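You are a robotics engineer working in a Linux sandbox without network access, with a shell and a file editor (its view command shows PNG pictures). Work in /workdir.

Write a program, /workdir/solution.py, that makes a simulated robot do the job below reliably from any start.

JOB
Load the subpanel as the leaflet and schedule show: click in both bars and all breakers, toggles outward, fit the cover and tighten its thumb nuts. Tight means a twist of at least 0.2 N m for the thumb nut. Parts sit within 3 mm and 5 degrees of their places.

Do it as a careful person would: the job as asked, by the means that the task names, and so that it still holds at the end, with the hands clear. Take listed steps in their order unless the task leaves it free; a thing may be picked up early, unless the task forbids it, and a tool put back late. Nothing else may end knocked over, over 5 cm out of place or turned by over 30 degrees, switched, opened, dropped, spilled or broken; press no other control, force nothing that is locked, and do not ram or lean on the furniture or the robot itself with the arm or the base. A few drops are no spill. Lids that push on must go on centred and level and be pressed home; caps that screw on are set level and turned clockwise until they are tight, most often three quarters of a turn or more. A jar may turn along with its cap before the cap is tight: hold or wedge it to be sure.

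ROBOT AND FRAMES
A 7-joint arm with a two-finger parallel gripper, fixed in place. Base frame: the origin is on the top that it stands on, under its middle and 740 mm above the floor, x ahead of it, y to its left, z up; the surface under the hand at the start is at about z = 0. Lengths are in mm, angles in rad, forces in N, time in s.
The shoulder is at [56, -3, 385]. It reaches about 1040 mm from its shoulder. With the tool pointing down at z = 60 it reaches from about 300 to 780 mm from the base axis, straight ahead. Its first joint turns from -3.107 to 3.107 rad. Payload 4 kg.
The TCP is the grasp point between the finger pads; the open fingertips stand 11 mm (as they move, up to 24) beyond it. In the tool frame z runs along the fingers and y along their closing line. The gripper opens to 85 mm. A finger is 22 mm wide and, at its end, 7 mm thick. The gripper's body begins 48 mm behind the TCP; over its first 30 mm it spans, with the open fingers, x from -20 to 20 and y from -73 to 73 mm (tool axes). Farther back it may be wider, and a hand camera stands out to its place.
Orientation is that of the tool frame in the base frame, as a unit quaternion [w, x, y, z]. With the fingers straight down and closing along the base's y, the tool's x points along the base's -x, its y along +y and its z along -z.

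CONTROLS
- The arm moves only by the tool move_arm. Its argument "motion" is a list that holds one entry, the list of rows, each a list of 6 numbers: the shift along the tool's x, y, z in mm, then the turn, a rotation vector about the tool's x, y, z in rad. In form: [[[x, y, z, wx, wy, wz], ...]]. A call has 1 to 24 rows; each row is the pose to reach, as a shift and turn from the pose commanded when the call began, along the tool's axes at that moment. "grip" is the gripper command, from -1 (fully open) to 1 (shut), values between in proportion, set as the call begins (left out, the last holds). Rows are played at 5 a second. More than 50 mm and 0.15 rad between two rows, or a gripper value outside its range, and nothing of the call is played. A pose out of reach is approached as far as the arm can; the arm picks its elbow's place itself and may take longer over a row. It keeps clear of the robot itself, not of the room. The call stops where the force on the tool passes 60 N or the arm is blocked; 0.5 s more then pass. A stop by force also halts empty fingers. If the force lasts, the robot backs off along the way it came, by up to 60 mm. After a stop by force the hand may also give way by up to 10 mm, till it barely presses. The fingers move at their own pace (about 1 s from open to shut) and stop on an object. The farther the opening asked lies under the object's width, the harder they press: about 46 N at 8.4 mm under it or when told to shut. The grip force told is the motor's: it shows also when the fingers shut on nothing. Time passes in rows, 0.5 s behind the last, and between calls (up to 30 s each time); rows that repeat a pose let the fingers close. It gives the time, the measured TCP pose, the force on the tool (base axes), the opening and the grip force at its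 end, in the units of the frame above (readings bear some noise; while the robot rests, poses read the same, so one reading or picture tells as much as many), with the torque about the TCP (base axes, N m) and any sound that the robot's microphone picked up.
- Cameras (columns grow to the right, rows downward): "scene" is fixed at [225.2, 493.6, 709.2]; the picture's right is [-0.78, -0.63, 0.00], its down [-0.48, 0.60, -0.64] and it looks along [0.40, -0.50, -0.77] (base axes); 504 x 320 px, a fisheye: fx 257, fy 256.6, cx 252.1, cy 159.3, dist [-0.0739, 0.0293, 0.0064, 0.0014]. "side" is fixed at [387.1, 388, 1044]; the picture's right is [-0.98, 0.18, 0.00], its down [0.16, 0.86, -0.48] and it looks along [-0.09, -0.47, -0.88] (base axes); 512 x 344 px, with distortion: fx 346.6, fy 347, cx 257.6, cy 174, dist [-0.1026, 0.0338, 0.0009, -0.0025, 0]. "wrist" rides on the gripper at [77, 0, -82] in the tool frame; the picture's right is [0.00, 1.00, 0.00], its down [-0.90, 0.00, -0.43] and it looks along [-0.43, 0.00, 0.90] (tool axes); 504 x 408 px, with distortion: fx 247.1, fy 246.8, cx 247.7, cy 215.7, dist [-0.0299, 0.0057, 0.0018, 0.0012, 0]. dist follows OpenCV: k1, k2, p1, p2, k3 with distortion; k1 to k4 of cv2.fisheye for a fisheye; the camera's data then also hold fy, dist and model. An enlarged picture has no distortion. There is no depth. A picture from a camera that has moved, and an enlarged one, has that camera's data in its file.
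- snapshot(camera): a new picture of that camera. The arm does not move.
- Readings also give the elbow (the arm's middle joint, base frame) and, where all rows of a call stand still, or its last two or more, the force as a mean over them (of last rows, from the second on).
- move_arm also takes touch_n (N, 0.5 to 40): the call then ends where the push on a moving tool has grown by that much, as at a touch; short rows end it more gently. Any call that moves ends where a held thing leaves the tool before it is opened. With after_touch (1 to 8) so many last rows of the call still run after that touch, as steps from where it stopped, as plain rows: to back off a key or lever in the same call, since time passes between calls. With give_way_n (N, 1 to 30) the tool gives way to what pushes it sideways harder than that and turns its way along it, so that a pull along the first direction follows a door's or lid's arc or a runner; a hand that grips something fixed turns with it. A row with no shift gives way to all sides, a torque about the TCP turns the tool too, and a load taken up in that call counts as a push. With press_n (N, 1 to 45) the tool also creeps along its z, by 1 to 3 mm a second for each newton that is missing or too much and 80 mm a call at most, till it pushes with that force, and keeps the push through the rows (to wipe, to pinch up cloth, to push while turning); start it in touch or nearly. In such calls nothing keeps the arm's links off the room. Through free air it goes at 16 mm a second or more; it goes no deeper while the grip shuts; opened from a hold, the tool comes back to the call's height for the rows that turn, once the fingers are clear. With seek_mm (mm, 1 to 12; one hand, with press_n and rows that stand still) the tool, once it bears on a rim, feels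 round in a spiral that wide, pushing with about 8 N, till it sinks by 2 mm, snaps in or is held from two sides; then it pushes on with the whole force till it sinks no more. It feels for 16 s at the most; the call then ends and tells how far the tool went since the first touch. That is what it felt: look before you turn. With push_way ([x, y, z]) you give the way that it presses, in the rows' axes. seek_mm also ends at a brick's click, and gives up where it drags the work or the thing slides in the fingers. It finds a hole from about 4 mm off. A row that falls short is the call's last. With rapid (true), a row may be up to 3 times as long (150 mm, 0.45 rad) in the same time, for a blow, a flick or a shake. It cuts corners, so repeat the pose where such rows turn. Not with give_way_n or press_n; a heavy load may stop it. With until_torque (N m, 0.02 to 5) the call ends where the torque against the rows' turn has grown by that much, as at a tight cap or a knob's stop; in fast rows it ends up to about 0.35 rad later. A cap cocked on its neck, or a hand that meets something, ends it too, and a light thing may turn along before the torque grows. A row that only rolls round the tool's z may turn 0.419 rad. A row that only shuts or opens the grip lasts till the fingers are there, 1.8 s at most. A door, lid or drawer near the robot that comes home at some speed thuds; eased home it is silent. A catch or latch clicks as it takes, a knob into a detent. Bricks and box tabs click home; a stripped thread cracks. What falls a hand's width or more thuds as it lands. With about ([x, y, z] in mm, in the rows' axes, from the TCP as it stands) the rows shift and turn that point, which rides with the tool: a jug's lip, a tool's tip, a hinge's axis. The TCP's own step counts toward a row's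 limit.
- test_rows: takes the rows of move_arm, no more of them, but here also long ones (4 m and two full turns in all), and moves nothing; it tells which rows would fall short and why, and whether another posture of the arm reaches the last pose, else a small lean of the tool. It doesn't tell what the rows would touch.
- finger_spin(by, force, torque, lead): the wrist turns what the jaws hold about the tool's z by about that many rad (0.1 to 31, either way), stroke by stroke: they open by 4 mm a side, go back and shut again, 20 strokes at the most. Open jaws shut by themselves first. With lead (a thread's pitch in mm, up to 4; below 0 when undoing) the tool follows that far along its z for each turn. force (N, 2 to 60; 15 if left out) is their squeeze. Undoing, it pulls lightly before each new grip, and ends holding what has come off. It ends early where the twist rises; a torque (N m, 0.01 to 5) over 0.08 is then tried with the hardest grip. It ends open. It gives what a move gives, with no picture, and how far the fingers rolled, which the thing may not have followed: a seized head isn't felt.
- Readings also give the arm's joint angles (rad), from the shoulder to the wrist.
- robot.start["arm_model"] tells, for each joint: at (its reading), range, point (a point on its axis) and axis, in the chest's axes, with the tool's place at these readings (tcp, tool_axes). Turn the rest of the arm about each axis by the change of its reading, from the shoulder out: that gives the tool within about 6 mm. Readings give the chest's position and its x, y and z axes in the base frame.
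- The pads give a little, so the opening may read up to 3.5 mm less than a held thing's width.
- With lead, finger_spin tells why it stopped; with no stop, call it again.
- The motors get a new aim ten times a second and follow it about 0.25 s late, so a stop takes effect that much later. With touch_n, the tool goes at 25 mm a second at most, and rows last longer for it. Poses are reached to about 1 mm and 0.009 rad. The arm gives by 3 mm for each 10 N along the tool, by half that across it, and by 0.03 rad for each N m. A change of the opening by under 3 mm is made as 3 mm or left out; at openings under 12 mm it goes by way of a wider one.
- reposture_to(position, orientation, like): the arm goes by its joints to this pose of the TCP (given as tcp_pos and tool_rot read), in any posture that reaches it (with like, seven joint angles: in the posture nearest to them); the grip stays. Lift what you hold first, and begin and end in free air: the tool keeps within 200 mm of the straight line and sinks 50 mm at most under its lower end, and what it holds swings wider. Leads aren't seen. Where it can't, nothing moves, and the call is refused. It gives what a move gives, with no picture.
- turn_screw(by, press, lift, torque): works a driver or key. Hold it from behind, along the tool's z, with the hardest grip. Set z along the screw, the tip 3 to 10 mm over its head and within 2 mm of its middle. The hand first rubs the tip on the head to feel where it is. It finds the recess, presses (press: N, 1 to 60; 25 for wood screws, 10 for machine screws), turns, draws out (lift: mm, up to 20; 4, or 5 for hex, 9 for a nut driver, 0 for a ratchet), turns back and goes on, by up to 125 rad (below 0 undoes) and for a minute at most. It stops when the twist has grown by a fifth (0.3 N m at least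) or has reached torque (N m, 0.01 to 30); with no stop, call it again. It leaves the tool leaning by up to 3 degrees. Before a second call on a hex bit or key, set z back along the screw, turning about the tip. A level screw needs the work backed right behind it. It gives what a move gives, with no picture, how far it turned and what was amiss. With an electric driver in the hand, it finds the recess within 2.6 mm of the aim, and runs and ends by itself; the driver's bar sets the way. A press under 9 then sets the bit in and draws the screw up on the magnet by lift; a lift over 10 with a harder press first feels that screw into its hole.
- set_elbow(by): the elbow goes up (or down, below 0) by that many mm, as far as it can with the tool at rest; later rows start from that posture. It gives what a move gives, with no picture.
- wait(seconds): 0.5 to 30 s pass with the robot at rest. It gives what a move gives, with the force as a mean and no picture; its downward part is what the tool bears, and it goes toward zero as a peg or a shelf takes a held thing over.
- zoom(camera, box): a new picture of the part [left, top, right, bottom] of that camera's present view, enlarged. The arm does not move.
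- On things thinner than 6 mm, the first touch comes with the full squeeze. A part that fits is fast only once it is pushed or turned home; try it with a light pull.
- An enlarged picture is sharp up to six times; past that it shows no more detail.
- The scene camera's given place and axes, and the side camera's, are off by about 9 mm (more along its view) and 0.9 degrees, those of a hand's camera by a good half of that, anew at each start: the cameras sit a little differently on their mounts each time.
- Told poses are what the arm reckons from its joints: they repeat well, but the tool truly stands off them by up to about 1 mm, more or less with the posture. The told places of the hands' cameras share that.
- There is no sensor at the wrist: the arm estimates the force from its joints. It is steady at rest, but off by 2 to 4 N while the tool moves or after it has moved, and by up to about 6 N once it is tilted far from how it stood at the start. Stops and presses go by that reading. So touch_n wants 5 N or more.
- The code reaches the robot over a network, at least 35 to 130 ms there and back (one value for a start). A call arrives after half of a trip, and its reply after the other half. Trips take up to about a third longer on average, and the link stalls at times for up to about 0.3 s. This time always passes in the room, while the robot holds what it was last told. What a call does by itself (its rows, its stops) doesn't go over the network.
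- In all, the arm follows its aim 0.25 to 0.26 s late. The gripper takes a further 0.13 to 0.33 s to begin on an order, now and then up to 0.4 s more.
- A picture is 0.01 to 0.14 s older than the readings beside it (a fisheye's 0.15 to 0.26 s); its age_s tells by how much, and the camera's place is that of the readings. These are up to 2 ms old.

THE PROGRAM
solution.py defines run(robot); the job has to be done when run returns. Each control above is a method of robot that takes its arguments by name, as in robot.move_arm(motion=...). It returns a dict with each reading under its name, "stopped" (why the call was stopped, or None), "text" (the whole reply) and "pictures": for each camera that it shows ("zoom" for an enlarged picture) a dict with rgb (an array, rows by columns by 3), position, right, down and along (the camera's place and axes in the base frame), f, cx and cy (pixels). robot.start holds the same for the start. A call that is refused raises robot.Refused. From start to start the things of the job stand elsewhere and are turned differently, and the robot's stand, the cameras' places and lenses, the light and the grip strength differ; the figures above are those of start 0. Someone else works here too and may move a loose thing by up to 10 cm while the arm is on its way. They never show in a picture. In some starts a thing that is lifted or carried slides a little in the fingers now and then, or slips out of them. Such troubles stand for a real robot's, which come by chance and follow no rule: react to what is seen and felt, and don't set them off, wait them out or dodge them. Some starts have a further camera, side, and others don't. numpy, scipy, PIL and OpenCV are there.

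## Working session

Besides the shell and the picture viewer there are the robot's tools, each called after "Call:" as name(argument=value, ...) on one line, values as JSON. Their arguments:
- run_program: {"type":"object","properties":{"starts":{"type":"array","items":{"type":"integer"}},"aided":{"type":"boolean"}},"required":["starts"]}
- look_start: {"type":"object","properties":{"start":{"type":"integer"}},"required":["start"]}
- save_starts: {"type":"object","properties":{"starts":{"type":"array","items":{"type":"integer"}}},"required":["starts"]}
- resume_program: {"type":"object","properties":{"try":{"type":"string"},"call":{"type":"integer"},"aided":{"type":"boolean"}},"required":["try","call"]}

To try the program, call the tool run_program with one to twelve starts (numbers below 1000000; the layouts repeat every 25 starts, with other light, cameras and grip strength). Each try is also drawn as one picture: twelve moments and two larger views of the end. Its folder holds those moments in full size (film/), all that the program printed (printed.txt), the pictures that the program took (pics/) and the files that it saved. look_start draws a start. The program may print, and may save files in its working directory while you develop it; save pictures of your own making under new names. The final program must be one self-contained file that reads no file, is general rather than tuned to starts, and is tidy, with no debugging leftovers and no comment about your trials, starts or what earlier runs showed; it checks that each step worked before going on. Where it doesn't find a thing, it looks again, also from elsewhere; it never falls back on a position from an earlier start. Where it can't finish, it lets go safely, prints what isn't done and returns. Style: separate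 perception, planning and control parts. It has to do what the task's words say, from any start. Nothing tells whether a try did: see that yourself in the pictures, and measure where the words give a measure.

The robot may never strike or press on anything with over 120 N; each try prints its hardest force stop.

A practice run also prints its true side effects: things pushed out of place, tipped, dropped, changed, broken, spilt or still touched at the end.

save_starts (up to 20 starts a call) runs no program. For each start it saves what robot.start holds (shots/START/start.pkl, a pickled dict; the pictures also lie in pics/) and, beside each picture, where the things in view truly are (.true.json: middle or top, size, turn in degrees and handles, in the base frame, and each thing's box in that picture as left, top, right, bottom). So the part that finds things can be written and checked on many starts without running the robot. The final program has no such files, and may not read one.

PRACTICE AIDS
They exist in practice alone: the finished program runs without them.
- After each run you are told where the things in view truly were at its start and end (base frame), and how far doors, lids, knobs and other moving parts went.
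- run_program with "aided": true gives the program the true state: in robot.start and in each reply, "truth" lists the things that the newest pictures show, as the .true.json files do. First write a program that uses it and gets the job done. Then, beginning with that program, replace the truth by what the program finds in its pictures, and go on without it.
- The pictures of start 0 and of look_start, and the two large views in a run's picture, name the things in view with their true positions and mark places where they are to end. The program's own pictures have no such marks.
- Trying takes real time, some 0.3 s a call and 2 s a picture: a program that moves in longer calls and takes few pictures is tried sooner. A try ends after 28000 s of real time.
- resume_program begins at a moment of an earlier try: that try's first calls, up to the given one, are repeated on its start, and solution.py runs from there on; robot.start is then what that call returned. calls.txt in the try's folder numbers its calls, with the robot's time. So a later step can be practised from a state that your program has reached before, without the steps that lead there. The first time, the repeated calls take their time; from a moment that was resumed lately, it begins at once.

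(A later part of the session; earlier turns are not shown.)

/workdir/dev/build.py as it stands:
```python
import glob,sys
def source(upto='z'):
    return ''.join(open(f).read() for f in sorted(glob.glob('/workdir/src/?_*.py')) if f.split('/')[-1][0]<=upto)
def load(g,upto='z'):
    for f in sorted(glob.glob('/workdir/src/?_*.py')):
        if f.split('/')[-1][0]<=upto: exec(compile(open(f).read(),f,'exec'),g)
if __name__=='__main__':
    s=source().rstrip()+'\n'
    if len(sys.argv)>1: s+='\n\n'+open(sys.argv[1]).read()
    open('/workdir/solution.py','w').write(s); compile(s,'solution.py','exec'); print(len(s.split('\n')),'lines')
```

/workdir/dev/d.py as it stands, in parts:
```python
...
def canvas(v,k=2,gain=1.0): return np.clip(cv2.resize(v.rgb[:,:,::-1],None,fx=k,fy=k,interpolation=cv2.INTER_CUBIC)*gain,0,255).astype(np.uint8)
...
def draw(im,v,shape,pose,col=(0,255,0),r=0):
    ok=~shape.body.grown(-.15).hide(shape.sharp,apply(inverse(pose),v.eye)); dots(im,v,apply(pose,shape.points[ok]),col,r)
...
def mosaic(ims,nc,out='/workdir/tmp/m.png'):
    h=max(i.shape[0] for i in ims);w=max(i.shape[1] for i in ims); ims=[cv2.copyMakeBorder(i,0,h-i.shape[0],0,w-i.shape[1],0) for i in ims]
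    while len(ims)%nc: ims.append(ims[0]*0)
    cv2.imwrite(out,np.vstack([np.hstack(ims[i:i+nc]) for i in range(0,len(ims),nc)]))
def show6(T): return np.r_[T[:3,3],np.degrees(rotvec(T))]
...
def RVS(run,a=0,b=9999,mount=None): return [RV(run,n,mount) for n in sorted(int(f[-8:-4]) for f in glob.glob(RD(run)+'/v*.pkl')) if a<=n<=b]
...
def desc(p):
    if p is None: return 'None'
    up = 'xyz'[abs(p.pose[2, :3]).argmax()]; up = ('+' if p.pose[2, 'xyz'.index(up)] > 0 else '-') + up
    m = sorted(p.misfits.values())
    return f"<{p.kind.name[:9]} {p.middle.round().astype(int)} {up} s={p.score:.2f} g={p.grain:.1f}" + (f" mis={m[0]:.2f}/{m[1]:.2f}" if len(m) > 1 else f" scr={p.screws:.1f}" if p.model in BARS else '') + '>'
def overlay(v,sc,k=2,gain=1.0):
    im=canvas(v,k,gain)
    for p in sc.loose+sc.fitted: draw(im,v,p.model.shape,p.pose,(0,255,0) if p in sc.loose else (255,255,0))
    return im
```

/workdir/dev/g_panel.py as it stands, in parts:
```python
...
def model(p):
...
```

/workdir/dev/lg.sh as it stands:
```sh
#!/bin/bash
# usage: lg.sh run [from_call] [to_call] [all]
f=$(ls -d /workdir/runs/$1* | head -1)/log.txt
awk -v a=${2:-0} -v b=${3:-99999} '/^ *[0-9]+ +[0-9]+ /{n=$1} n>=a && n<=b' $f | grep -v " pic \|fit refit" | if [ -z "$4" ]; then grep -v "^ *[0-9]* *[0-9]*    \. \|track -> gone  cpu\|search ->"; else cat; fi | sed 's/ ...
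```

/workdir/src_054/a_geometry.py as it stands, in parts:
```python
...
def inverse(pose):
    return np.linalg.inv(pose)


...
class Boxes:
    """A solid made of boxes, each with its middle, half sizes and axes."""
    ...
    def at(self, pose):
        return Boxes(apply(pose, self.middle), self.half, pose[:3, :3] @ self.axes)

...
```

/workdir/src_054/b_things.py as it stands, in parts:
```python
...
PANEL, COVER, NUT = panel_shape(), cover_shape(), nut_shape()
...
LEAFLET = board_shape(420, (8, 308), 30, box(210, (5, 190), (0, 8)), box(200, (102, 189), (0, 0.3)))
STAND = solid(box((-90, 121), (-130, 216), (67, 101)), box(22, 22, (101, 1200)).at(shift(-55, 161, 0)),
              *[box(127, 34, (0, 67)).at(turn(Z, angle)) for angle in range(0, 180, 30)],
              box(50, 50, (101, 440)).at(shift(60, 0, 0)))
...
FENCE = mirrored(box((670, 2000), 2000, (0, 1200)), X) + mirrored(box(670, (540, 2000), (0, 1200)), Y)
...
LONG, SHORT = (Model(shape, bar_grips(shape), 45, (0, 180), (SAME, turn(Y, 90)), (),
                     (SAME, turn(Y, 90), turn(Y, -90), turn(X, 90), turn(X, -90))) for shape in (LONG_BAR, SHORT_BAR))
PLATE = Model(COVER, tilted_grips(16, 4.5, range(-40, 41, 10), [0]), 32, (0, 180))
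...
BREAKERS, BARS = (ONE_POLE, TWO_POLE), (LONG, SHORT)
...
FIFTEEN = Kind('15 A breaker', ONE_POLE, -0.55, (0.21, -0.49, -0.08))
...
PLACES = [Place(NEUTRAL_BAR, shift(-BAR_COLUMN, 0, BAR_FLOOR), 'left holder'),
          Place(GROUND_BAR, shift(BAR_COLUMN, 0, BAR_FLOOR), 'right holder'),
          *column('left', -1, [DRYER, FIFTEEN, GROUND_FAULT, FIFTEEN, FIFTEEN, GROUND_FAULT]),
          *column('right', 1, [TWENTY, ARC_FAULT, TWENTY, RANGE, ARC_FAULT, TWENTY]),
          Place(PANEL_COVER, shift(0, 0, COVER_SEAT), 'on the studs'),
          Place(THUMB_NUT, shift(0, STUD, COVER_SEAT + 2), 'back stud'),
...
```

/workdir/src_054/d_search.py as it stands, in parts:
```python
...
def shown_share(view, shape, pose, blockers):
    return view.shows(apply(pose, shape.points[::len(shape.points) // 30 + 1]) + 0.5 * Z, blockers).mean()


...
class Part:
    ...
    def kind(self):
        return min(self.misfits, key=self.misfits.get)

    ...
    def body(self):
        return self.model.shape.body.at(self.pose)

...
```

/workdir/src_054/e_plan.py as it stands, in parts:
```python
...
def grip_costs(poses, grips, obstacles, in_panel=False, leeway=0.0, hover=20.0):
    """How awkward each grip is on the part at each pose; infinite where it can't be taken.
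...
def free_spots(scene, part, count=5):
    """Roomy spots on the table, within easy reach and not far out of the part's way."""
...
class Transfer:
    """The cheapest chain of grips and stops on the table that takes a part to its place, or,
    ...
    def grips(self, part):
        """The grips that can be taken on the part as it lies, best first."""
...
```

View /workdir/runs/054_start434/film.png

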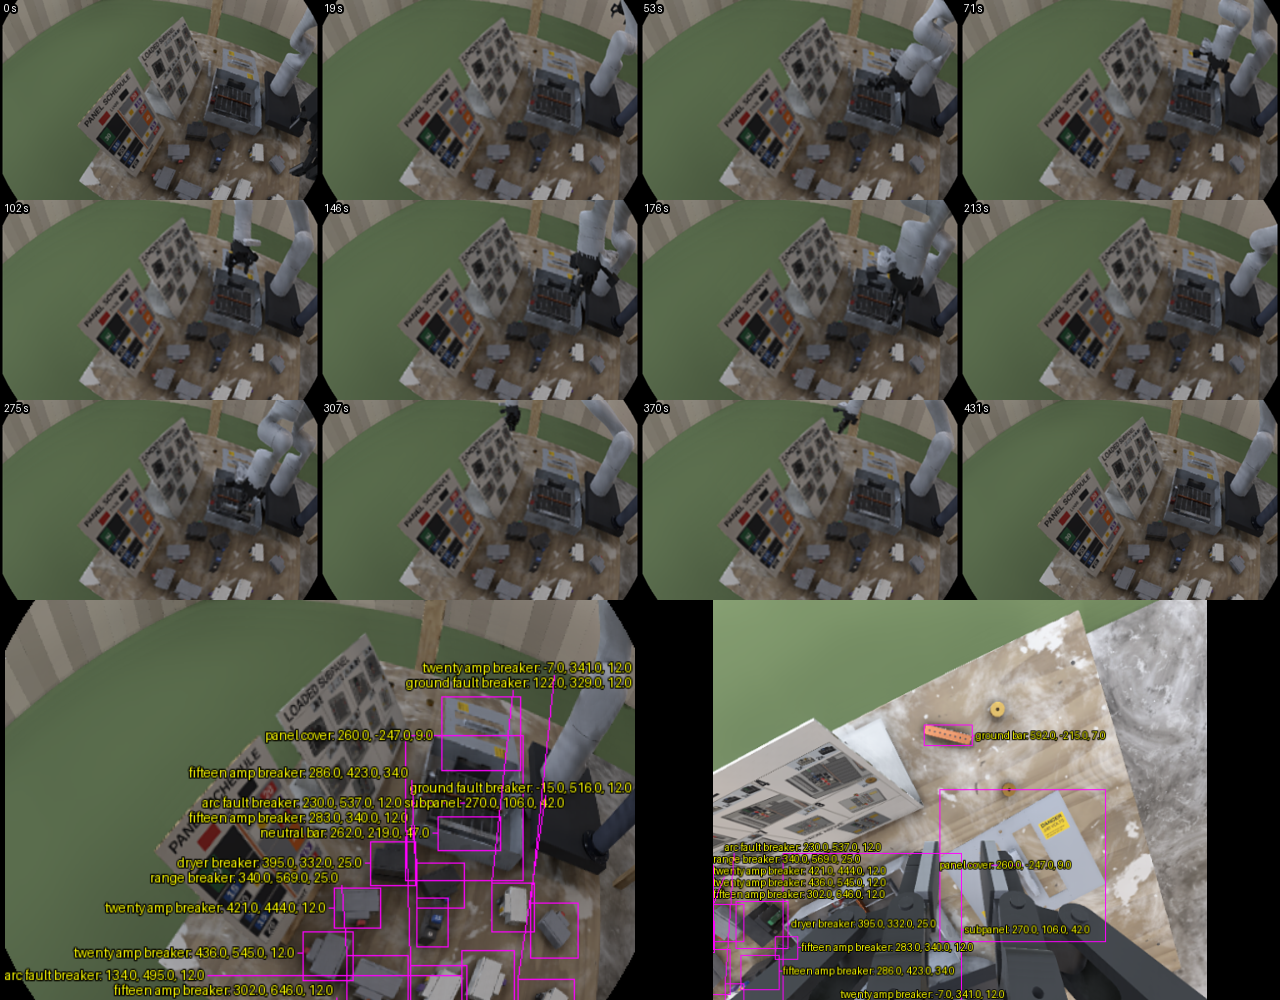

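```bash
cd /workdir && cat > tmp/a1.py <<'E'
import sys; sys.path.insert(0,'/workdir/dev')
from d import *
for run,n,k,name in (('054_start434',115,1,'ground'),):
    v=RVS(run,n,n+10)[0]; sc=v.scene
    for s,p in sc.boards.items(): print('board',s is LEAFLET, show6(inverse(sc.panel)@p), show6(p))
    part=[p for p in sc.loose if name in p.kind.name and p.model in BARS][0]
    print(desc(part)); place=PLACES[k]
    T=Transfer(sc,part,place)
    print('goals',np.isfinite(T.costs[:len(T.goals)]).sum(1),'stops',len(T.poses)-len(T.goals),np.isfinite(T.remaining).sum(),'once',np.isfinite(T.once_held).sum(), len(T.once_held))
    print('spots',free_spots(sc,part))
    c=grip_costs(part.pose,part.model.grips,T.obstacles)[0]; print('now',np.isfinite(c).sum(), np.isfinite(c+T.once_held).sum())
    c=grip_costs(part.pose,part.model.grips,Boxes())[0]; print('now free',np.isfinite(c).sum(), np.isfinite(c+T.once_held).sum())
    print(len(T.grips(part)))
E
python tmp/a1.py; sed -n 1,338p src/b_things.py
```

```text
board True [ 52.57 205.5   -0.    -0.     0.    -4.03] [478.34  68.09  -0.    -0.     0.   -89.95]
board False [-355.86  261.55    0.     -0.      0.     -5.41] [505.18 479.47   0.     0.     0.   -91.33]
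<ground ba [ 592 -215    7] -x s=0.77 g=0.3 scr=0.0>
goals [4 4] stops 300 300 once 270 270
spots [(array([  24.49, -392.8 ,    0.  ]), np.float64(2.9823732310147455)), (array([ 451.99, -201.9 ,    0.  ]), np.float64(3.3334939258271987)), (array([ 506.12, -398.54,    0.  ]), np.float64(4.453339581281169)), (array([208.38, 402.3 ,  -0.  ]), np.float64(4.7623401647521035)), (array([  17.37, -293.05,    0.  ]), np.float64(4.798066464483553))]
now 0 0
now free 75 75
0
# ======================================================================================
# The robot's and the job's things
# ======================================================================================

FULL_OPENING = 85.0
CAMERA_ON_TOOL = frame([76.9, 0, -81.4], Y, np.array([-0.4303, 0, 0.9027]))


def fingertip(opening):
    """How far the fingertips stand beyond the TCP: they swing forward as they close."""
    return np.sqrt(57.5 ** 2 - (opening / 2 - 5.5) ** 2) - 33.2


def link(a, b, half_width, half_thickness):
    """A finger link between two (y, z) points of the tool frame."""
    a, b = np.array([0, *a]), np.array([0, *b])
    return box(half_width, half_thickness, np.linalg.norm(b - a) / 2).at(frame((a + b) / 2, X, b - a))


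@lru_cache(maxsize=None)
def fingers(opening):
    pad, tip = opening / 2, fingertip(opening)
    swing = np.arccos((pad - 5.5) / 57.5) - 0.98
    knuckle = (30.6 + 31.8 * np.cos(swing), 31.8 * np.sin(swing) - 83.3)
    return mirrored(solid(
        box(11, (pad, pad + 7.5), (tip - 15, tip)),
        box(11, (pad, pad + 13), (tip - 38, tip - 15)),
        box(14, (pad + 1, pad + 15), (tip - 52, tip - 37)),
        link((pad + 8, tip - 42), (pad + 30, tip - 51), 14, 7),
        link((13, -78), (pad + 8, tip - 44), 20, 6),
        link((pad + 26, tip - 51), knuckle, 14, 7),
        box(14, (25, knuckle[0] + 7), (-95, knuckle[1] + 5))), Y)


@lru_cache(maxsize=None)
def hand(opening):
    """Fingers, palm, camera and wrist in the tool frame."""
    return fingers(opening) + solid(box(30, 38, (-90, -64)), box(39, 39, (-150, -90)), box(42, 42, (-350, -150)),
                                    box((35, 102), 26, (-135, -70)), box((35, 85), 46, (-185, -145)))


class Shape:
    """A solid with points along the edges that a camera can see on it: those of its boxes, and
    rings (middle, radius, normal). `warm` is the part that is copper or yellow; the rest is grey."""

    def __init__(self, body, step, bevel=0.0, rings=(), drawn=None, warm=Boxes()):
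        self.body, self.warm = body, warm
        self.drawn = body if drawn is None else drawn
        corners = body.corners()
        self.low, self.high = corners.min(0), corners.max(0)
        self.middle, self.radius = (self.low + self.high) / 2, np.linalg.norm(self.high - self.low) / 2
        rows = [self.box_edges(step, bevel)] + [self.ring_edge(step, *ring) for ring in rings]
        self.sharp, self.points, pieces, self.discs = (np.vstack(column) for column in zip(*rows))
        self.tangents, self.lengths = unit(pieces), np.linalg.norm(pieces, axis=1)
        self.outline = ~self.discs.any(1)       # `discs` holds radius times normal for the small rings

    def box_edges(self, step, bevel):
        rows = []
        for middle, half, axes in zip(self.drawn.middle, self.drawn.half, self.drawn.axes):
            for along, s, t in itertools.product(range(3), (-1, 1), (-1, 1)):
                count = int(2 * (half[along] - 1) / step + 0.6)
                u, v = s * axes[:, along - 1], t * axes[:, along - 2]
                for k in range(count):
                    run = (half[along] - 1) * ((2 * k + 1) / count - 1)
                    rows.append([middle + run * axes[:, along] + half[along - 1] * u + half[along - 2] * v,
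                                 axes[:, along] * 2 * half[along] / count, u, v])
        point, piece, u, v = np.reshape(rows, (-1, 4, 3)).transpose(1, 0, 2)
        filled = sum((self.drawn.distance(point + 0.2 * (s * u + t * v)) == 0).any(0).astype(int)
                     for s, t in itertools.product((-1, 1), (-1, 1)))
        rounded = point - bevel * (u + v) * (filled == 1)[:, None]
        keep = filled % 2 == 1
        return point[keep], rounded[keep], piece[keep], 0 * point[keep]

    @staticmethod
    def ring_edge(step, middle, radius, normal=Z):
        pose = frame(middle, Y, normal)
        angles = np.linspace(0, 360, max(6, int(2 * np.pi * radius / step)), endpoint=False)
        points = apply(pose, [radius * heading(angle) for angle in angles])
        pieces = np.cross(normal, points - middle) * 2 * np.pi / len(angles)
        return points, points, pieces, np.tile(normal * radius * (radius < 5), (len(angles), 1))


# The panel's frame: x to the right, y to the back where the lugs are, origin under its middle.
PITCH, COLUMN, SLOT_FLOOR = 25.4, 41.5, 14.0
BAR_COLUMN, BAR_FLOOR = 113.0, 38.0
STUD, STUD_TOP, COVER_SEAT = 107.0, 84.0, 66.0
THREAD = 6.1        # so many turns, of 1 mm each, take a thumb nut home


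def bar_holder(x, half_length):
    lips = mirrored(mirrored(box((7.7, 10.2), (20, half_length + 3.1), (BAR_FLOOR, 41.7)), X)
                    + box(7.7, (half_length + 0.7, half_length + 3.1), (BAR_FLOOR, 41.7)), Y)
    return (box(10.2, half_length + 3.1, (4, BAR_FLOOR)) + lips).at(shift(x, 0, 0))


def panel_shape():
    walls = mirrored(box((142.3, 144.8), 124.8, (4, 65.6)), X) + mirrored(box(142.3, (122.3, 124.8), (4, 65.6)), Y)
    slots = solid(box(84, 91, (4, SLOT_FLOOR)), mirrored(box((80.3, 84), 90, (SLOT_FLOOR, 21.4)), X),
                  *[box(80.3, (k * PITCH - 1, k * PITCH + 1), (SLOT_FLOOR, 18.8)) for k in np.arange(-3.5, 4)])
    bus = box(2.4, 89.5, (SLOT_FLOOR, 25.4))
    body = solid(box(144.8, 124.8, (0, 4)), walls, slots, bus, bar_holder(-BAR_COLUMN, 70),
                 bar_holder(BAR_COLUMN, 45), mirrored(box((27.3, 52.3), (98, 115), (4, 29)), X))
    studs = mirrored(box(5.5, (STUD - 5.5, STUD + 5.5), (4, COVER_SEAT))
                     + box(3, (STUD - 3, STUD + 3), (COVER_SEAT, STUD_TOP)), Y)
    return Shape(body + studs + mirrored(box((33, 47), (100, 114), (29, 35)), X), step=9, drawn=body, warm=bus)


def cover_shape():
    plate = solid(mirrored(box((64.1, 145), 125, (0, 2)), X), mirrored(box(64.1, (91, 125), (0, 2)), Y),
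                  box(19.1, 91, (0, 2)))
    holes = [(np.array([0, side * STUD, 2.0]), 3.9) for side in (-1, 1)]
    return Shape(plate + box(8, 66, (2, 18)), step=8, rings=holes, drawn=plate)


def breaker_shape(poles):
    """Origin under its middle; the toggle sits toward +x, which is to face outward."""
    half = poles * PITCH / 2 - 0.3
    feet = [box(38, (y - 11, y + 11), (0, 5.4)) for y in PITCH * (np.arange(poles) - (poles - 1) / 2)]
    body = solid(box(38, half, (5.4, 44)), box(21, half, (44, 58)), box((1.2, 13.9), half - 4.3, (58, 68)), *feet)
    return Shape(body, step=4, bevel=0.35)


def bar_shape(length, terminals, copper):
    """Origin under its middle, long along y, the screws on top and the wire holes in the sides."""
    body, rings = box(7, length / 2, (0, 17)), []
    for y in 10.16 * (np.arange(terminals) - (terminals - 1) / 2):
        rings += [(np.array([0, y, 18]), 2.9)] + [(np.array([x, y, 8.5]), 1.9, X) for x in (-7, 7)]
    return Shape(body + box(3, length / 2 - 6, (17, 18)), step=4, bevel=0.15, rings=rings, drawn=body,
                 warm=body if copper else Boxes())


def nut_shape():
    """A head with flats on a narrow collar."""
    body = solid(*[part.at(turn(Z, angle)) for part in (box(13, 3.4, (4, 15)), box(7.8, 2, (0, 4)))
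                   for angle in range(0, 180, 30)])
    rings = [(15 * Z, 13.3), (4 * Z, 13.3), (4 * Z, 8.0), (0 * Z, 8.0), (15 * Z, 3.3), (0 * Z, 3.3)]
    return Shape(body, step=2.5, drawn=Boxes(), rings=rings, warm=body)


def board_shape(width, span, lean, foot, printed):
    """A sheet that leans back from its foot, which is the origin, with printed fields."""
    sheet = box(width / 2, span, (-3, 0)).at(turn(X, 90 - lean))
    return Shape(sheet + foot, step=10, drawn=sheet + printed.at(turn(X, 90 - lean)))


PANEL, COVER, NUT = panel_shape(), cover_shape(), nut_shape()
SINGLE, DOUBLE = breaker_shape(1), breaker_shape(2)
LONG_BAR, SHORT_BAR = bar_shape(140, 13, copper=False), bar_shape(90, 8, copper=True)
LEAFLET = board_shape(420, (8, 308), 30, box(210, (5, 190), (0, 8)), box(200, (102, 189), (0, 0.3)))
STAND = solid(box((-90, 121), (-130, 216), (67, 101)), box(22, 22, (101, 1200)).at(shift(-55, 161, 0)),
              *[box(127, 34, (0, 67)).at(turn(Z, angle)) for angle in range(0, 180, 30)],
              box(50, 50, (101, 440)).at(shift(60, 0, 0)))
TABLE = box(2000, 2000, (-50, -1))
PANEL_HULL = box(144.8, 124.8, (0, 65.6))
# The work keeps within this far of the panel, which stands in the middle of the worktop.
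FENCE = mirrored(box((670, 2000), 2000, (0, 1200)), X) + mirrored(box(670, (540, 2000), (0, 1200)), Y)


def resting(shape, tip):
    """The pose in which the shape, tipped over like this, lies on the table above the origin."""
    corners = apply(tip, shape.body.corners())
    middle = (corners.min(0) + corners.max(0)) / 2
    return shift(-middle[0], -middle[1], -corners[:, 2].min()) @ tip


@dataclass(eq=False)
class Grip:
    pose: np.ndarray        # of the tool, in the part's frame
    width: float
    drawback: float = 0.0
    firm: bool = True       # whether the part can be pressed home by it
    play: float = 0.0       # how much wider the part may come to lie askew between the pads

    def opening(self, in_panel=False):
        """How far the fingers stand open to come to the part and to leave it."""
        return int(min(self.width + max(6 if in_panel else 12, self.play + 7), FULL_OPENING))


def pinches(closing, width, toward_hand, tip, drawback=0.0, firm=True):
    """The two grips, one for each side of the camera, that put the fingertips' middle at `tip`."""
    return [Grip(frame(tip + fingertip(width) * toward_hand, side * np.cross(closing, toward_hand), -toward_hand),
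                 width, drawback, firm) for side in (1, -1)]


def sine_cosine(degrees):
    return np.sin(np.radians(degrees)), np.cos(np.radians(degrees))


def breaker_grips(shape):
    """By the ends of the raised block, either within its width, to go in beside a neighbour, or
    clear of the table when it lies on its side; or else by the body or a shoulder."""
    half, grips = shape.high[1], pinches(X, 42, Z, 45.7 * Z)
    for side, angle in itertools.product((-1, 1), (8, 15, 22, 30, 37)):
        sin, cos = sine_cosine(angle)
        across = min(0, half - 1.7 - 11 * cos - 12.3 * sin / cos)
        grips += pinches(X, 42, side * sin * Y + cos * Z, side * across * Y + (45.7 + 11 * sin) * Z, 0.5 * sin * cos)
    for side, angle in itertools.product((-1, 1), range(0, 136, 15)):
        sin, cos = sine_cosine(angle)
        across = max(3.5 - half + 11 * abs(cos), half - 25)
        if 15 <= angle <= 105:
            tip = side * across * Y + (45.7 + 11 * sin + 1.3 * max(0, -cos) * (half - across)) * Z
            grips += pinches(X, 42, side * sin * Y + cos * Z, tip, 0.5 * abs(cos))
        grips += pinches(X, 76, side * sin * Y + cos * Z, side * across * Y + 26 * Z, 0.8, False)
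        grips += pinches(Y, 2 * half, side * sin * X + cos * Z, 12 * side * sin * X + (26 + 10 * cos) * Z, 0.8, False)
    for side, end, angle in itertools.product((-1, 1), (-1, 1), range(0, 76, 15)):
        sin, cos = sine_cosine(angle)
        tip = end * (23 + 11 * cos) * X + side * max(3.5 - half + 11 * sin, half - 25) * Y + 22 * Z
        grips += pinches(Z, 44, end * sin * X + side * cos * Y, tip, 1.2, False)
    return grips


def bar_grips(shape):
    """By the sides, which fits into the holder, or by top and bottom."""
    grips, end = [], shape.high[1] - 12
    for angle, along in itertools.product(range(-60, 61, 15), (-end, -16, 0, 16, end)):
        sin, cos = sine_cosine(angle)
        rise, drawback = 11 * abs(sin), 0.6 * sin ** 2 + abs(along) / 40
        grips += pinches(X, 14, sin * Y + cos * Z, (along - 4 * sin) * Y + (4.5 + rise) * Z, drawback, abs(along) < 20)
        for side in (-1, 1):
            tip = (along - 4 * sin) * Y + side * (rise - 4.5) * X + 9 * Z
            grips += pinches(Z, 18, sin * Y + side * cos * X, tip, drawback, False)
    return grips


def tilted_grips(width, height, tilts, yaws, lead=4):
    """Grips from above across x, the fingertips' lowest corner at this height. The more they are tilted,
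    the farther past the middle they reach, by `lead`."""
    grips = []
    for tilt, yaw in itertools.product(tilts, yaws):
        (sin, cos), spin = sine_cosine(tilt), turn(Z, yaw)
        tip = -np.clip(lead * sin, -7, 7) * Y + (height + 11 * abs(sin)) * Z
        grips += pinches(apply(spin, X), width, apply(spin, sin * Y + cos * Z), apply(spin, tip), 2 * sin ** 2)
    return grips


def nut_grips():
    """Across its flats, from either end. The most tilted ones turn it over, by way of standing it on its rim."""
    def family(height, tilts):
        return [grip for tilt in (0, *tilts, *np.negative(tilts))
                for grip in tilted_grips(25, height, [tilt], range(0, 180, 30), max(4, abs(tilt) / 11))]

    return family(4, (10, 20, 30, 38, 45, 60, 90)) + [
        replace(grip, pose=about(NUT.middle, OVER) @ grip.pose, firm=False) for grip in family(2.8, (20, 55, 65))]


@dataclass(eq=False)
class Model:
    """A shape of part, with the ways that it can be gripped, lie on the table, and be turned in its place."""
    shape: Shape
    grips: list
    hover: float                # how far over its place it is held to be measured
    yaws: tuple = (0,)
    lying: tuple = (SAME,)      # how it may be found
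    fallen: tuple = ()          # how else it may lie after a fall
    parked: tuple = (SAME,)     # how it may be set down

    def rests(self, tips):
        return [resting(self.shape, tip) for tip in tips]


ON_SIDE, ON_END, OVER = (turn(X, 90), turn(X, -90)), (turn(Y, 90), turn(Y, -90)), turn(X, 180)
ONE_POLE, TWO_POLE = (Model(shape, breaker_grips(shape), 76, (0,), (SAME, *ON_SIDE), ON_END, (SAME, *ON_SIDE))
                      for shape in (SINGLE, DOUBLE))
LONG, SHORT = (Model(shape, bar_grips(shape), 45, (0, 180), (SAME, turn(Y, 90)), (),
                     (SAME, turn(Y, 90), turn(Y, -90), turn(X, 90), turn(X, -90))) for shape in (LONG_BAR, SHORT_BAR))
PLATE = Model(COVER, tilted_grips(16, 4.5, range(-40, 41, 10), [0]), 32, (0, 180))
KNOB = Model(NUT, nut_grips(), 42, range(0, 360, 30), (SAME,), (ON_SIDE[0],), (SAME, OVER, *ON_SIDE, *ON_END))
BREAKERS, BARS = (ONE_POLE, TWO_POLE), (LONG, SHORT)
MODELS = (PLATE, *BREAKERS, *BARS, KNOB)


@dataclass(eq=False)
class Kind:
    """A kind of part. Breakers differ in how light the body is against the table, and in the
    toggle's shade against the body."""
    name: str
    model: Model
    lightness: float = None
    toggle: tuple = None


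DRYER = Kind('dryer breaker', TWO_POLE, -0.55, (0.12, -0.05, 0.3))
RANGE = Kind('range breaker', TWO_POLE, 0.13, (-0.32, 0.97, -0.04))
FIFTEEN = Kind('15 A breaker', ONE_POLE, -0.55, (0.21, -0.49, -0.08))
TWENTY = Kind('20 A breaker', ONE_POLE, 0.13, (-0.45, 0.74, -0.29))
GROUND_FAULT = Kind('ground fault breaker', ONE_POLE, 0.5, (-1.3, 0.0, 0.0))
ARC_FAULT = Kind('arc fault breaker', ONE_POLE, 0.5, (-0.76, -0.14, -0.23))
NEUTRAL_BAR, GROUND_BAR = Kind('neutral bar', LONG), Kind('ground bar', SHORT)
PANEL_COVER, THUMB_NUT = Kind('cover', PLATE), Kind('thumb nut', KNOB)
KINDS = [DRYER, RANGE, FIFTEEN, TWENTY, GROUND_FAULT, ARC_FAULT, NEUTRAL_BAR, GROUND_BAR, PANEL_COVER, THUMB_NUT]


@dataclass(eq=False)
class Place:
    """Where a part belongs, in the panel's frame."""
    kind: Kind
    pose: np.ndarray
    where: str

    def seats(self, panel):
        """The poses that its part may have there."""
        return [panel @ self.pose @ turn(Z, yaw) for yaw in self.kind.model.yaws]


def column(name, side, kinds):
    """The places of one column of the schedule, from the lugs to the front, toggles outward."""
    places, edge = [], 3.5 * PITCH
    for number, kind in enumerate(kinds, 1):
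        width = PITCH * (2 if kind.model is TWO_POLE else 1)
        pose = shift(side * COLUMN, edge - width / 2, SLOT_FLOOR) @ turn(Z, 90 - 90 * side)
        places.append(Place(kind, pose, f'{name} column, place {number}'))
        edge -= width
    return places


# In the leaflet's order.
PLACES = [Place(NEUTRAL_BAR, shift(-BAR_COLUMN, 0, BAR_FLOOR), 'left holder'),
          Place(GROUND_BAR, shift(BAR_COLUMN, 0, BAR_FLOOR), 'right holder'),
          *column('left', -1, [DRYER, FIFTEEN, GROUND_FAULT, FIFTEEN, FIFTEEN, GROUND_FAULT]),
          *column('right', 1, [TWENTY, ARC_FAULT, TWENTY, RANGE, ARC_FAULT, TWENTY]),
          Place(PANEL_COVER, shift(0, 0, COVER_SEAT), 'on the studs'),
          Place(THUMB_NUT, shift(0, STUD, COVER_SEAT + 2), 'back stud'),
          Place(THUMB_NUT, shift(0, -STUD, COVER_SEAT + 2), 'front stud')]


def schedule_entry(place):
    """The field that the schedule shows for a breaker, and the label in it."""
    side, (_, along, _) = np.sign(place.pose[0, 3]), place.pose[:3, 3]
    half = 1.083 * place.kind.model.shape.high[1] - 0.4
    entry = box((5 * side, 99 * side), half, (0, 0.3)) + box((55 * side, 89 * side), half - 5, (0.3, 0.6))
    return entry.at(shift(0, 135.5 + 1.083 * along, 0))


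SCHEDULE_BOARD = board_shape(220, (15, 315), 25, box(80, (-8, 70), (0, 20)),
                             solid(*(schedule_entry(place) for place in PLACES if place.kind.model in BREAKERS)))
# What shows of the loaded panel through the cover.
LOADED = Shape(solid(*(place.kind.model.shape.body.at(place.pose) for place in PLACES if place.kind.model in BREAKERS)),
               step=5, bevel=0.35, rings=[(np.array([0, side * STUD, STUD_TOP]), 3.0) for side in (-1, 1)])
```

```bash
cd /workdir && cat > tmp/a2.py <<'E'
import sys; sys.path.insert(0,'/workdir/dev')
from d import *
v=RVS('054_start434',115,125)[0]; sc=v.scene
part=[p for p in sc.loose if p.model is SHORT][0]
print(show6(inverse(sc.panel)@part.pose))
for name,o in [('stand',STAND),('fence',FENCE.at(sc.panel)),*[('board%d'%(s is LEAFLET),s.body.at(p)) for s,p in sc.boards.items()],('panel',PANEL.body.at(sc.panel))]+[(desc(p),p.body) for p in sc.loose if p is not part]:
    c=grip_costs(part.pose,part.model.grips,o)[0]
    if np.isfinite(c).sum()<75: print(name,np.isfinite(c).sum())
vs=RVS('054_start434',0,82)
ims=[]
for w in vs:
    s=max(shown_share(w,sh,p,Boxes()) for sh,p in sc.boards.items() if sh is LEAFLET)
    if s>0.3:
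        im=canvas(w,1)
        for sh,p in sc.boards.items(): draw(im,w,sh,p,(0,0,255),1)
        ims.append(im)
print(len(ims)); mosaic(ims[::max(1,len(ims)//6)][:6],3)
E
python tmp/a2.py
```

```text
[337.4  291.89   7.   -37.88  84.1   37.88]
fence 68
board1 38
<range bre [ 560 -189   25] +y s=0.36 g=0.3 mis=0.29/0.97> 0
9
```

View /workdir/tmp/m.png

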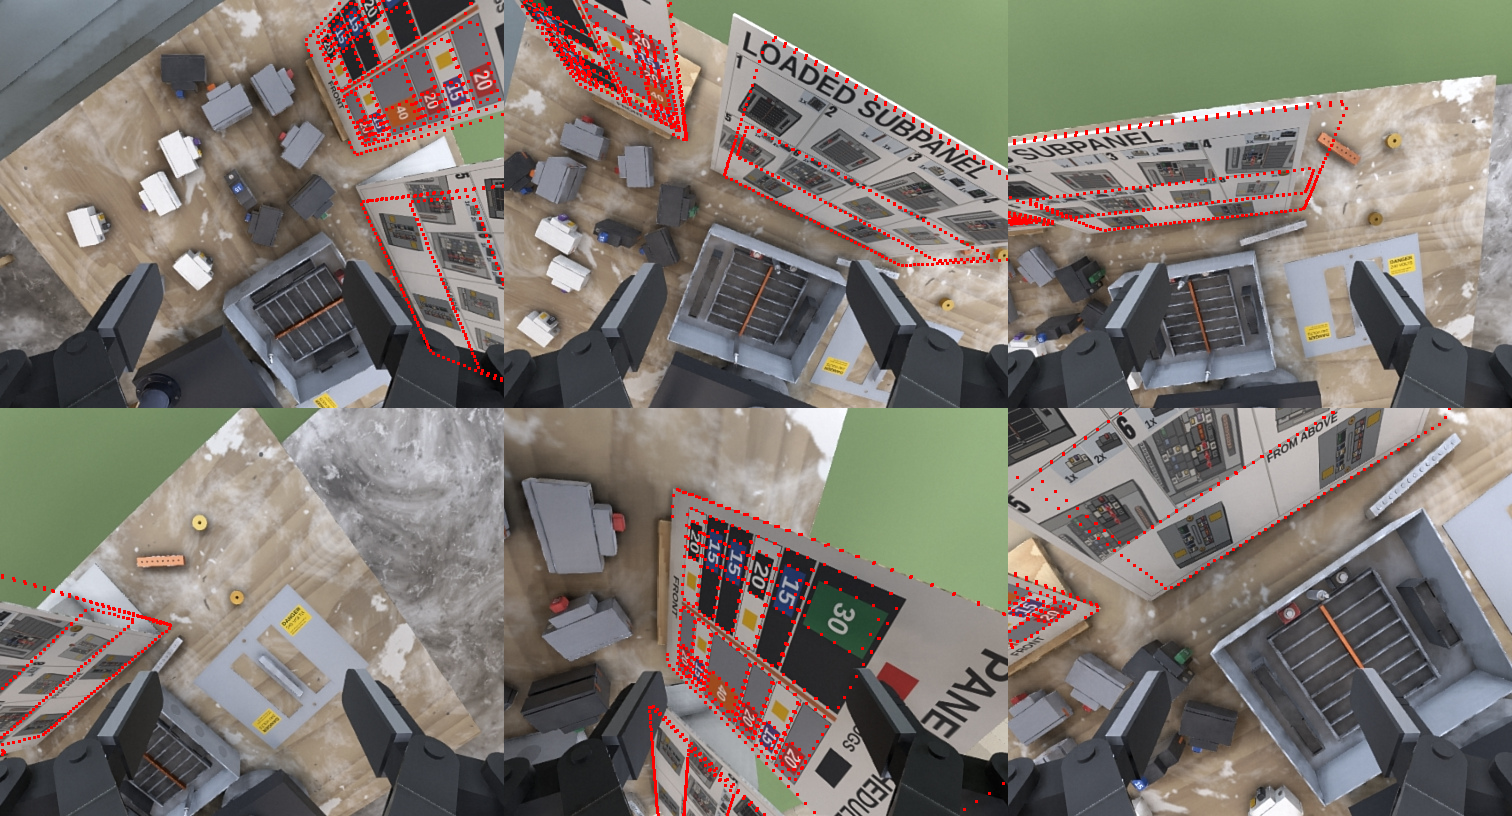

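```bash
cd /workdir && grep -n "=====\|SETBACK" runs/054_start435/log.txt | cut -c1-120 | head -40; grep -n "=====\|SETBACK" runs/054_start437/log.txt | cut -c1-120 | head -30
```

```text
114:  73    200 fill ===== 0 neutral bar left holder
154: 100    268 fill ===== 1 ground bar right holder
243: 161    380 fill ===== 2 dryer breaker left column, place 1
307: 205    464 fill ===== 3 15 A breaker left column, place 2
397: 266    585 fill ===== 4 ground fault breaker left column, place 3
426: 280    620 SETBACK it is no longer where it was
515: 337    728 fill ===== 5 15 A breaker left column, place 4
576: 378    799 fill ===== 6 15 A breaker left column, place 5
638: 420    868 fill ===== 7 ground fault breaker left column, place 6
862: 595   1108 fill ===== 8 20 A breaker right column, place 1
903: 623   1160 fill ===== 9 arc fault breaker right column, place 2
963: 663   1236 fill ===== 10 20 A breaker right column, place 3
1021: 701   1304 fill ===== 11 range breaker right column, place 4
1064: 730   1369 SETBACK the fingers met something
1078: 735   1378 SETBACK it is no longer where it was
1119: 761   1422 fill ===== 12 arc fault breaker right column, place 5
1225: 844   1572 fill ===== 13 20 A breaker right column, place 6
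1305: 897   1671 fill ===== 14 cover on the studs
1315: 901   1677 SETBACK there is no room for the fingers
1326: 904   1679 SETBACK there is no room for the fingers
1337: 907   1681 SETBACK there is no room for the fingers
1348: 910   1684 SETBACK there is no room for the fingers
1359: 913   1686 SETBACK there is no room for the fingers
1370: 916   1688 SETBACK there is no room for the fingers
1381: 919   1690 SETBACK there is no room for the fingers
1392: 922   1692 SETBACK there is no room for the fingers
1403: 925   1694 SETBACK there is no room for the fingers
1414: 928   1696 SETBACK there is no room for the fingers
1425: 931   1698 SETBACK there is no room for the fingers
1436: 934   1700 SETBACK there is no room for the fingers
1439: 934   1700 SETBACK the cover would not go to its place
115:  74    206 fill ===== 0 neutral bar left holder
152:  98    277 fill ===== 1 ground bar right holder
172: 109    296 SETBACK it is no longer where it was
293: 193    455 SETBACK it does not go in
473: 337    765 fill ===== 2 dryer breaker left column, place 1
535: 379    846 fill ===== 3 15 A breaker left column, place 2
595: 419    920 fill ===== 4 ground fault breaker left column, place 3
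658: 462   1008 fill ===== 5 15 A breaker left column, place 4
718: 502   1079 fill ===== 6 15 A breaker left column, place 5
763: 532   1131 SETBACK it slipped out of the fingers
907: 629   1362 SETBACK there is no room for the fingers
918: 632   1372 SETBACK there is no room for the fingers
929: 635   1378 SETBACK there is no room for the fingers
940: 638   1385 SETBACK there is no room for the fingers
951: 641   1392 SETBACK there is no room for the fingers
962: 644   1399 SETBACK there is no room for the fingers
973: 647   1405 SETBACK there is no room for the fingers
984: 650   1412 SETBACK there is no room for the fingers
995: 653   1421 SETBACK there is no room for the fingers
1006: 656   1427 SETBACK there is no room for the fingers
1017: 659   1433 SETBACK there is no room for the fingers
1020: 659   1433 SETBACK the 15 A breaker would not go to its place
```

```bash
cd /workdir && W=170 dev/lg.sh 054_start435 420 596 | head -70; echo; W=170 dev/lg.sh 054_start437 525 636 | head -60
```

```text
 420 868 fill ===== 7 ground fault breaker left column, place 6
 420 868 inspect <ground fa [ 92 263 12] -y s=0.74 g=0.3 mis=0.09/0.44>
 423 871 track -> gone <ground fa [ 92 263 12] -y s=0.74 g=0.3 mis=0.09/0.44> cpu=0.1
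 423 871 inspect -> None cpu=2.3
 423 871 inspect <ground fa [ 49 278 12] +y s=0.25 g=0.4 mis=0.35/0.39>
 426 875 track -> gone <ground fa [ 92 263 12] -y s=0.74 g=0.3 mis=0.09/0.44> cpu=0.1
 426 875 inspect -> <ground fa [ 41 276 12] +y s=0.33 g=0.4 mis=0.38/0.44> cpu=2.7
 426 875 pick_up <ground fa [ 41 276 12] +y s=0.33 g=0.4 mis=0.38/0.44>
 429 882 fit take s=0.85 seen=0.40 [-1.1 0.8 3.9 0. 0.2 0.1]
 434 889 pick_up -> w=44 tilt=15 cpu=0.1
 436 892 in_hand s=0.82 seen=0.25 w=270 [ 1.2 -0.9 -0.3 0. -0.1 -0. ] 
 436 892 carry -> place=False tilt=15 cpu=1.2
 436 892 set_down 
 438 897 let_go snaps=7 pops=0
 440 899 pick_up <ground fa [ 29 489 12] +y s=0.33 g=0.4 mis=0.38/0.44>
 442 904 fit take s=0.65 seen=0.43 [-1.2 0.3 0.5 0. 0.6 0. ]
 447 911 pick_up -> w=42 tilt=30 cpu=0.1
 450 918 in_hand s=0.46 seen=0.20 w=94 [0.9 0.4 2.1 0. 0.2 0. ] 
 450 918 carry -> place=False tilt=60 cpu=1.1
 450 918 set_down 
 452 923 let_go snaps=7 pops=0
 454 925 pick_up <ground fa [ 29 489 34] +z s=0.33 g=0.4 mis=0.38/0.44>
 456 931 fit take s=0.57 seen=0.51 [-1.1 0.4 0.2 0. -0.1 0.4]
 464 940 pick_up -> w=42 tilt=8 cpu=0.1
 469 951 in_hand s=0.57 seen=0.43 w=267 [ 0.3 0.5 0.2 -0.1 -0. -0. ] 
 469 951 carry -> place=True tilt=8 cpu=1.4
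 469 951 install 
 469 951 fit install s=0.65 seen=0.14 [-0. 0.2 0.4 -0. 0. -0. ]
 478 964 in_hand s=0.44 seen=0.24 w=90 [-0.1 -0.6 0.3 -0. -0. 0.1] 
 488 975 in_hand s=0.48 seen=0.20 w=140 [-0.1 6.5 3. 29.5 -0.1 0.1] SLID
 496 984 in_hand s=0.52 seen=0.20 w=153 [ -0.2 -16.9 -5.1 -46. -0.1 0. ] SLID
 506 995 in_hand s=0.43 seen=0.21 w=89 [-0.1 0.6 1.9 -0. -0. 0.1] 
 509 1000 let_go snaps=8 pops=1
 514 1004 fit take s=0.83 seen=0.26 [-0.5 -0.4 0.2 -0. -0. -0. ]
 520 1013 let_go snaps=8 pops=1
 525 1018 fit take s=0.79 seen=0.25 [-0.7 1. 0.3 -0. -0. 0.1]
 531 1027 let_go snaps=8 pops=1
 536 1032 fit take s=0.79 seen=0.27 [-0.8 -0.5 0.7 0. -0. 0.1]
 542 1041 let_go snaps=8 pops=1
 547 1045 fit take s=0.81 seen=0.27 [-0.9 -0.3 0.2 0. -0. 0.2]
 554 1055 let_go snaps=8 pops=1
 560 1062 fit take s=0.77 seen=0.93 [-0.7 0.8 -0.3 -0. -0. 0.6]
 566 1070 let_go snaps=8 pops=1
 573 1078 fit take s=0.80 seen=0.38 [-0.9 0.8 0.4 -0.1 -0. 0. ]
 579 1088 let_go snaps=8 pops=1
 586 1096 fit take s=0.89 seen=0.96 [-0.7 1.6 0.1 -0. 0. -0. ]
 592 1105 let_go snaps=8 pops=1
 595 1108 fill ===== 8 20 A breaker right column, place 1
 595 1108 inspect <20 A brea [302 490 12] +y s=0.66 g=0.4 mis=0.10/1.34>

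 530 1128 pick_up -> w=42 tilt=8 cpu=0.1
 532 1131 SETBACK it slipped out of the fingers
 532 1131 PRINT 15 A breaker, left column, place 5: it slipped out of the fingers; trying again
 532 1131 recover 
 536 1136 track -> gone <ground ba [ 19 456 7] -x s=0.56 g=1.4 scr=0.0> <15 A brea [181 778 38] -x s=0.22 g=1.4 mis=0.32/0.86> cpu=0.1
 549 1162 fit rummage s=0.51 seen=2.34 [-0. 0.2 0. -0. -0. -0. ]
 559 1204 fit rummage s=0.55 seen=2.54 [-0.3 -0.2 0. 0. -0. 0. ]
 559 1204 inspect <range bre [510 518 25] +y s=0.45 g=1.1 mis=0.03/1.82>
 562 1238 track -> gone <ground ba [ 19 456 7] -x s=0.56 g=1.4 scr=0.0> <15 A brea [181 778 38] -x s=0.22 g=1.4 mis=0.32/0.86> cpu=0.2
 562 1238 inspect -> <range bre [513 518 25] +y s=0.61 g=0.4 mis=0.11/1.92> cpu=2.5
 562 1238 inspect <ground fa [201 359 34] +z s=0.52 g=1.2 mis=0.34/0.39>
 565 1244 track -> gone <ground ba [ 19 456 7] -x s=0.56 g=1.4 scr=0.0> <15 A brea [181 778 38] -x s=0.22 g=1.4 mis=0.32/0.86> cpu=0.2
 565 1244 inspect -> <ground fa [200 359 34] +z s=0.65 g=0.3 mis=0.25/0.31> cpu=2.5
 565 1244 inspect <arc fault [345 458 12] +y s=0.58 g=1.3 mis=0.16/0.78>
 568 1249 track -> gone <ground ba [ 19 456 7] -x s=0.56 g=1.4 scr=0.0> <15 A brea [181 778 38] -x s=0.22 g=1.4 mis=0.32/0.86> cpu=0.1
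 568 1249 inspect -> <arc fault [344 459 12] +y s=0.64 g=0.3 mis=0.14/0.75> cpu=3.9
 568 1249 inspect <arc fault [112 585 12] +y s=0.55 g=1.1 mis=0.14/0.76>
 571 1256 track -> gone <ground ba [ 19 456 7] -x s=0.56 g=1.4 scr=0.0> <15 A brea [181 778 38] -x s=0.22 g=1.4 mis=0.32/0.86> cpu=0.1
 571 1256 inspect -> <arc fault [112 585 12] +y s=0.60 g=0.3 mis=0.18/0.74> cpu=1.3
 571 1256 inspect <20 A brea [476 287 12] +y s=0.49 g=1.4 mis=0.27/1.59>
 574 1260 track -> gone <ground ba [ 19 456 7] -x s=0.56 g=1.4 scr=0.0> <15 A brea [181 778 38] -x s=0.22 g=1.4 mis=0.32/0.86> cpu=0.1
 574 1260 inspect -> <20 A brea [477 287 12] +y s=0.56 g=0.4 mis=0.32/1.57> cpu=1.7
 574 1260 inspect <20 A brea [295 593 12] +y s=0.49 g=1.2 mis=0.26/1.43>
 577 1265 track -> gone <ground ba [ 19 456 7] -x s=0.56 g=1.4 scr=0.0> <15 A brea [181 778 38] -x s=0.22 g=1.4 mis=0.32/0.86> cpu=0.2
 577 1265 inspect -> <20 A brea [296 594 12] +y s=0.62 g=0.3 mis=0.07/1.44> cpu=3.1
 577 1265 tour 
 620 1342 track -> gone <ground ba [ 19 456 7] -x s=0.56 g=1.4 scr=0.0> <15 A brea [181 778 38] -x s=0.22 g=1.4 mis=0.32/0.86> cpu=0.5
 620 1342 inspect <range bre [513 518 25] +y s=0.61 g=0.4 mis=0.11/1.92>
 623 1352 track -> gone <ground ba [ 19 456 7] -x s=0.56 g=1.4 scr=0.0> <15 A brea [181 778 38] -x s=0.22 g=1.4 mis=0.32/0.86> cpu=0.2
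 623 1352 inspect -> <range bre [512 518 25] +y s=0.61 g=0.4 mis=0.24/1.80> cpu=2.7
 623 1352 inspect <ground fa [200 359 34] +z s=0.65 g=0.3 mis=0.25/0.31>
 626 1358 track -> gone <ground ba [ 19 456 7] -x s=0.56 g=1.4 scr=0.0> <15 A brea [181 778 38] -x s=0.22 g=1.4 mis=0.32/0.86> cpu=0.2
 626 1358 inspect -> <ground fa [200 358 34] +z s=0.70 g=0.3 mis=0.06/0.33> cpu=2.5
 626 1358 inspect <15 A brea [117 231 12] -y s=0.38 g=1.3 mis=0.08/1.49>
 629 1362 track -> gone <ground ba [ 19 456 7] -x s=0.56 g=1.4 scr=0.0> <15 A brea [181 778 38] -x s=0.22 g=1.4 mis=0.32/0.86> cpu=0.2
 629 1362 inspect -> <15 A brea [116 223 12] -y s=0.50 g=0.3 mis=0.27/1.26> cpu=2.7
 629 1362 pick_up <15 A brea [116 223 12] -y s=0.50 g=0.3 mis=0.27/1.26>
 629 1362 SETBACK there is no room for the fingers
 629 1362 PRINT 15 A breaker, left column, place 5: there is no room for the fingers; trying again
 629 1362 recover 
 629 1362 inspect <15 A brea [116 223 12] -y s=0.50 g=0.3 mis=0.27/1.26>
 632 1372 track -> gone <ground ba [ 19 456 7] -x s=0.56 g=1.4 scr=0.0> <15 A brea [181 778 38] -x s=0.22 g=1.4 mis=0.32/0.86> cpu=0.1
 632 1372 inspect -> <15 A brea [117 223 12] -y s=0.57 g=0.3 mis=0.14/1.46> cpu=1.8
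 632 1372 pick_up <15 A brea [117 223 12] -y s=0.57 g=0.3 mis=0.14/1.46>
 632 1372 SETBACK there is no room for the fingers
 632 1372 PRINT 15 A breaker, left column, place 5: there is no room for the fingers; trying again
 632 1372 recover 
 632 1372 inspect <15 A brea [117 223 12] -y s=0.57 g=0.3 mis=0.14/1.46>
 635 1378 track -> gone <ground ba [ 19 456 7] -x s=0.56 g=1.4 scr=0.0> <15 A brea [181 778 38] -x s=0.22 g=1.4 mis=0.32/0.86> cpu=0.1
 635 1378 inspect -> <15 A brea [117 223 12] -y s=0.57 g=0.3 mis=0.15/1.44> cpu=2.4
 635 1378 pick_up <15 A brea [117 223 12] -y s=0.57 g=0.3 mis=0.15/1.44>
 635 1378 SETBACK there is no room for the fingers
 635 1378 PRINT 15 A breaker, left column, place 5: there is no room for the fingers; trying again
 635 1378 recover 
 635 1378 inspect <15 A brea [117 223 12] -y s=0.57 g=0.3 mis=0.15/1.44>
```

```bash
cd /workdir && cat > tmp/a3.py <<'E'
import sys; sys.path.insert(0,'/workdir/dev')
from d import *
ims=[]
for run,n,sel in (('054_start435',904,lambda p:p.model is PLATE),('054_start437',632,lambda p:p.kind is FIFTEEN)):
    vs=RVS(run,n,n+3); v=vs[0]; sc=v.scene
    print(run,[desc(p) for p in sc.loose])
    for part in filter(sel,sc.loose):
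        n0=np.isfinite(grip_costs(part.pose,part.model.grips,Boxes())[0]).sum(); print(desc(part),n0)
        for name,o in [('stand',STAND),('fence',FENCE.at(sc.panel)),*[('board%d'%(s is LEAFLET),s.body.at(p)) for s,p in sc.boards.items()],('panel',PANEL.body.at(sc.panel))]+[(desc(p),p.body) for p in sc.loose if p is not part]:
            c=grip_costs(part.pose,part.model.grips,o)[0]
            if np.isfinite(c).sum()<n0: print('   ',name,np.isfinite(c).sum())
    ims+=[overlay(w,sc,1) for w in vs[:2]]
mosaic(ims,2)
E
python tmp/a3.py
```

```text
054_start435 ['<cover [ 258 -209    9] +z s=0.85 g=0.9>', '<thumb nut [ 556 -163    8] +z s=0.84 g=1.6>', '<thumb nut [ 553 -111    8] +z s=0.85 g=1.7>']
<cover [ 258 -209    9] +z s=0.85 g=0.9> 4
054_start437 ['<arc fault [112 585  12] +y s=0.60 g=0.3 mis=0.18/0.74>', '<20 A brea [296 594  12] +y s=0.62 g=0.3 mis=0.07/1.44>', '<thumb nut [ 522 -251    8] +z s=0.58 g=0.4>', '<cover [ 259 -164    9] +z s=0.59 g=1.4>', '<20 A brea [303 372  12] +y s=0.54 g=0.3 mis=0.06/1.35>', '<thumb nut [472  25   8] +z s=0.55 g=1.4>', '<20 A brea [477 287  12] +y s=0.56 g=0.4 mis=0.32/1.57>', '<arc fault [344 459  12] +y s=0.64 g=0.3 mis=0.14/0.75>', '<range bre [512 518  25] +y s=0.61 g=0.4 mis=0.24/1.80>', '<ground fa [200 358  34] +z s=0.70 g=0.3 mis=0.06/0.33>', '<15 A brea [116 223  12] -y s=0.50 g=0.3 mis=0.27/1.26>']
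<15 A brea [116 223  12] -y s=0.50 g=0.3 mis=0.27/1.26> 6
    stand 4
    panel 2
    <ground fa [200 358  34] +z s=0.70 g=0.3 mis=0.06/0.33> 5
```

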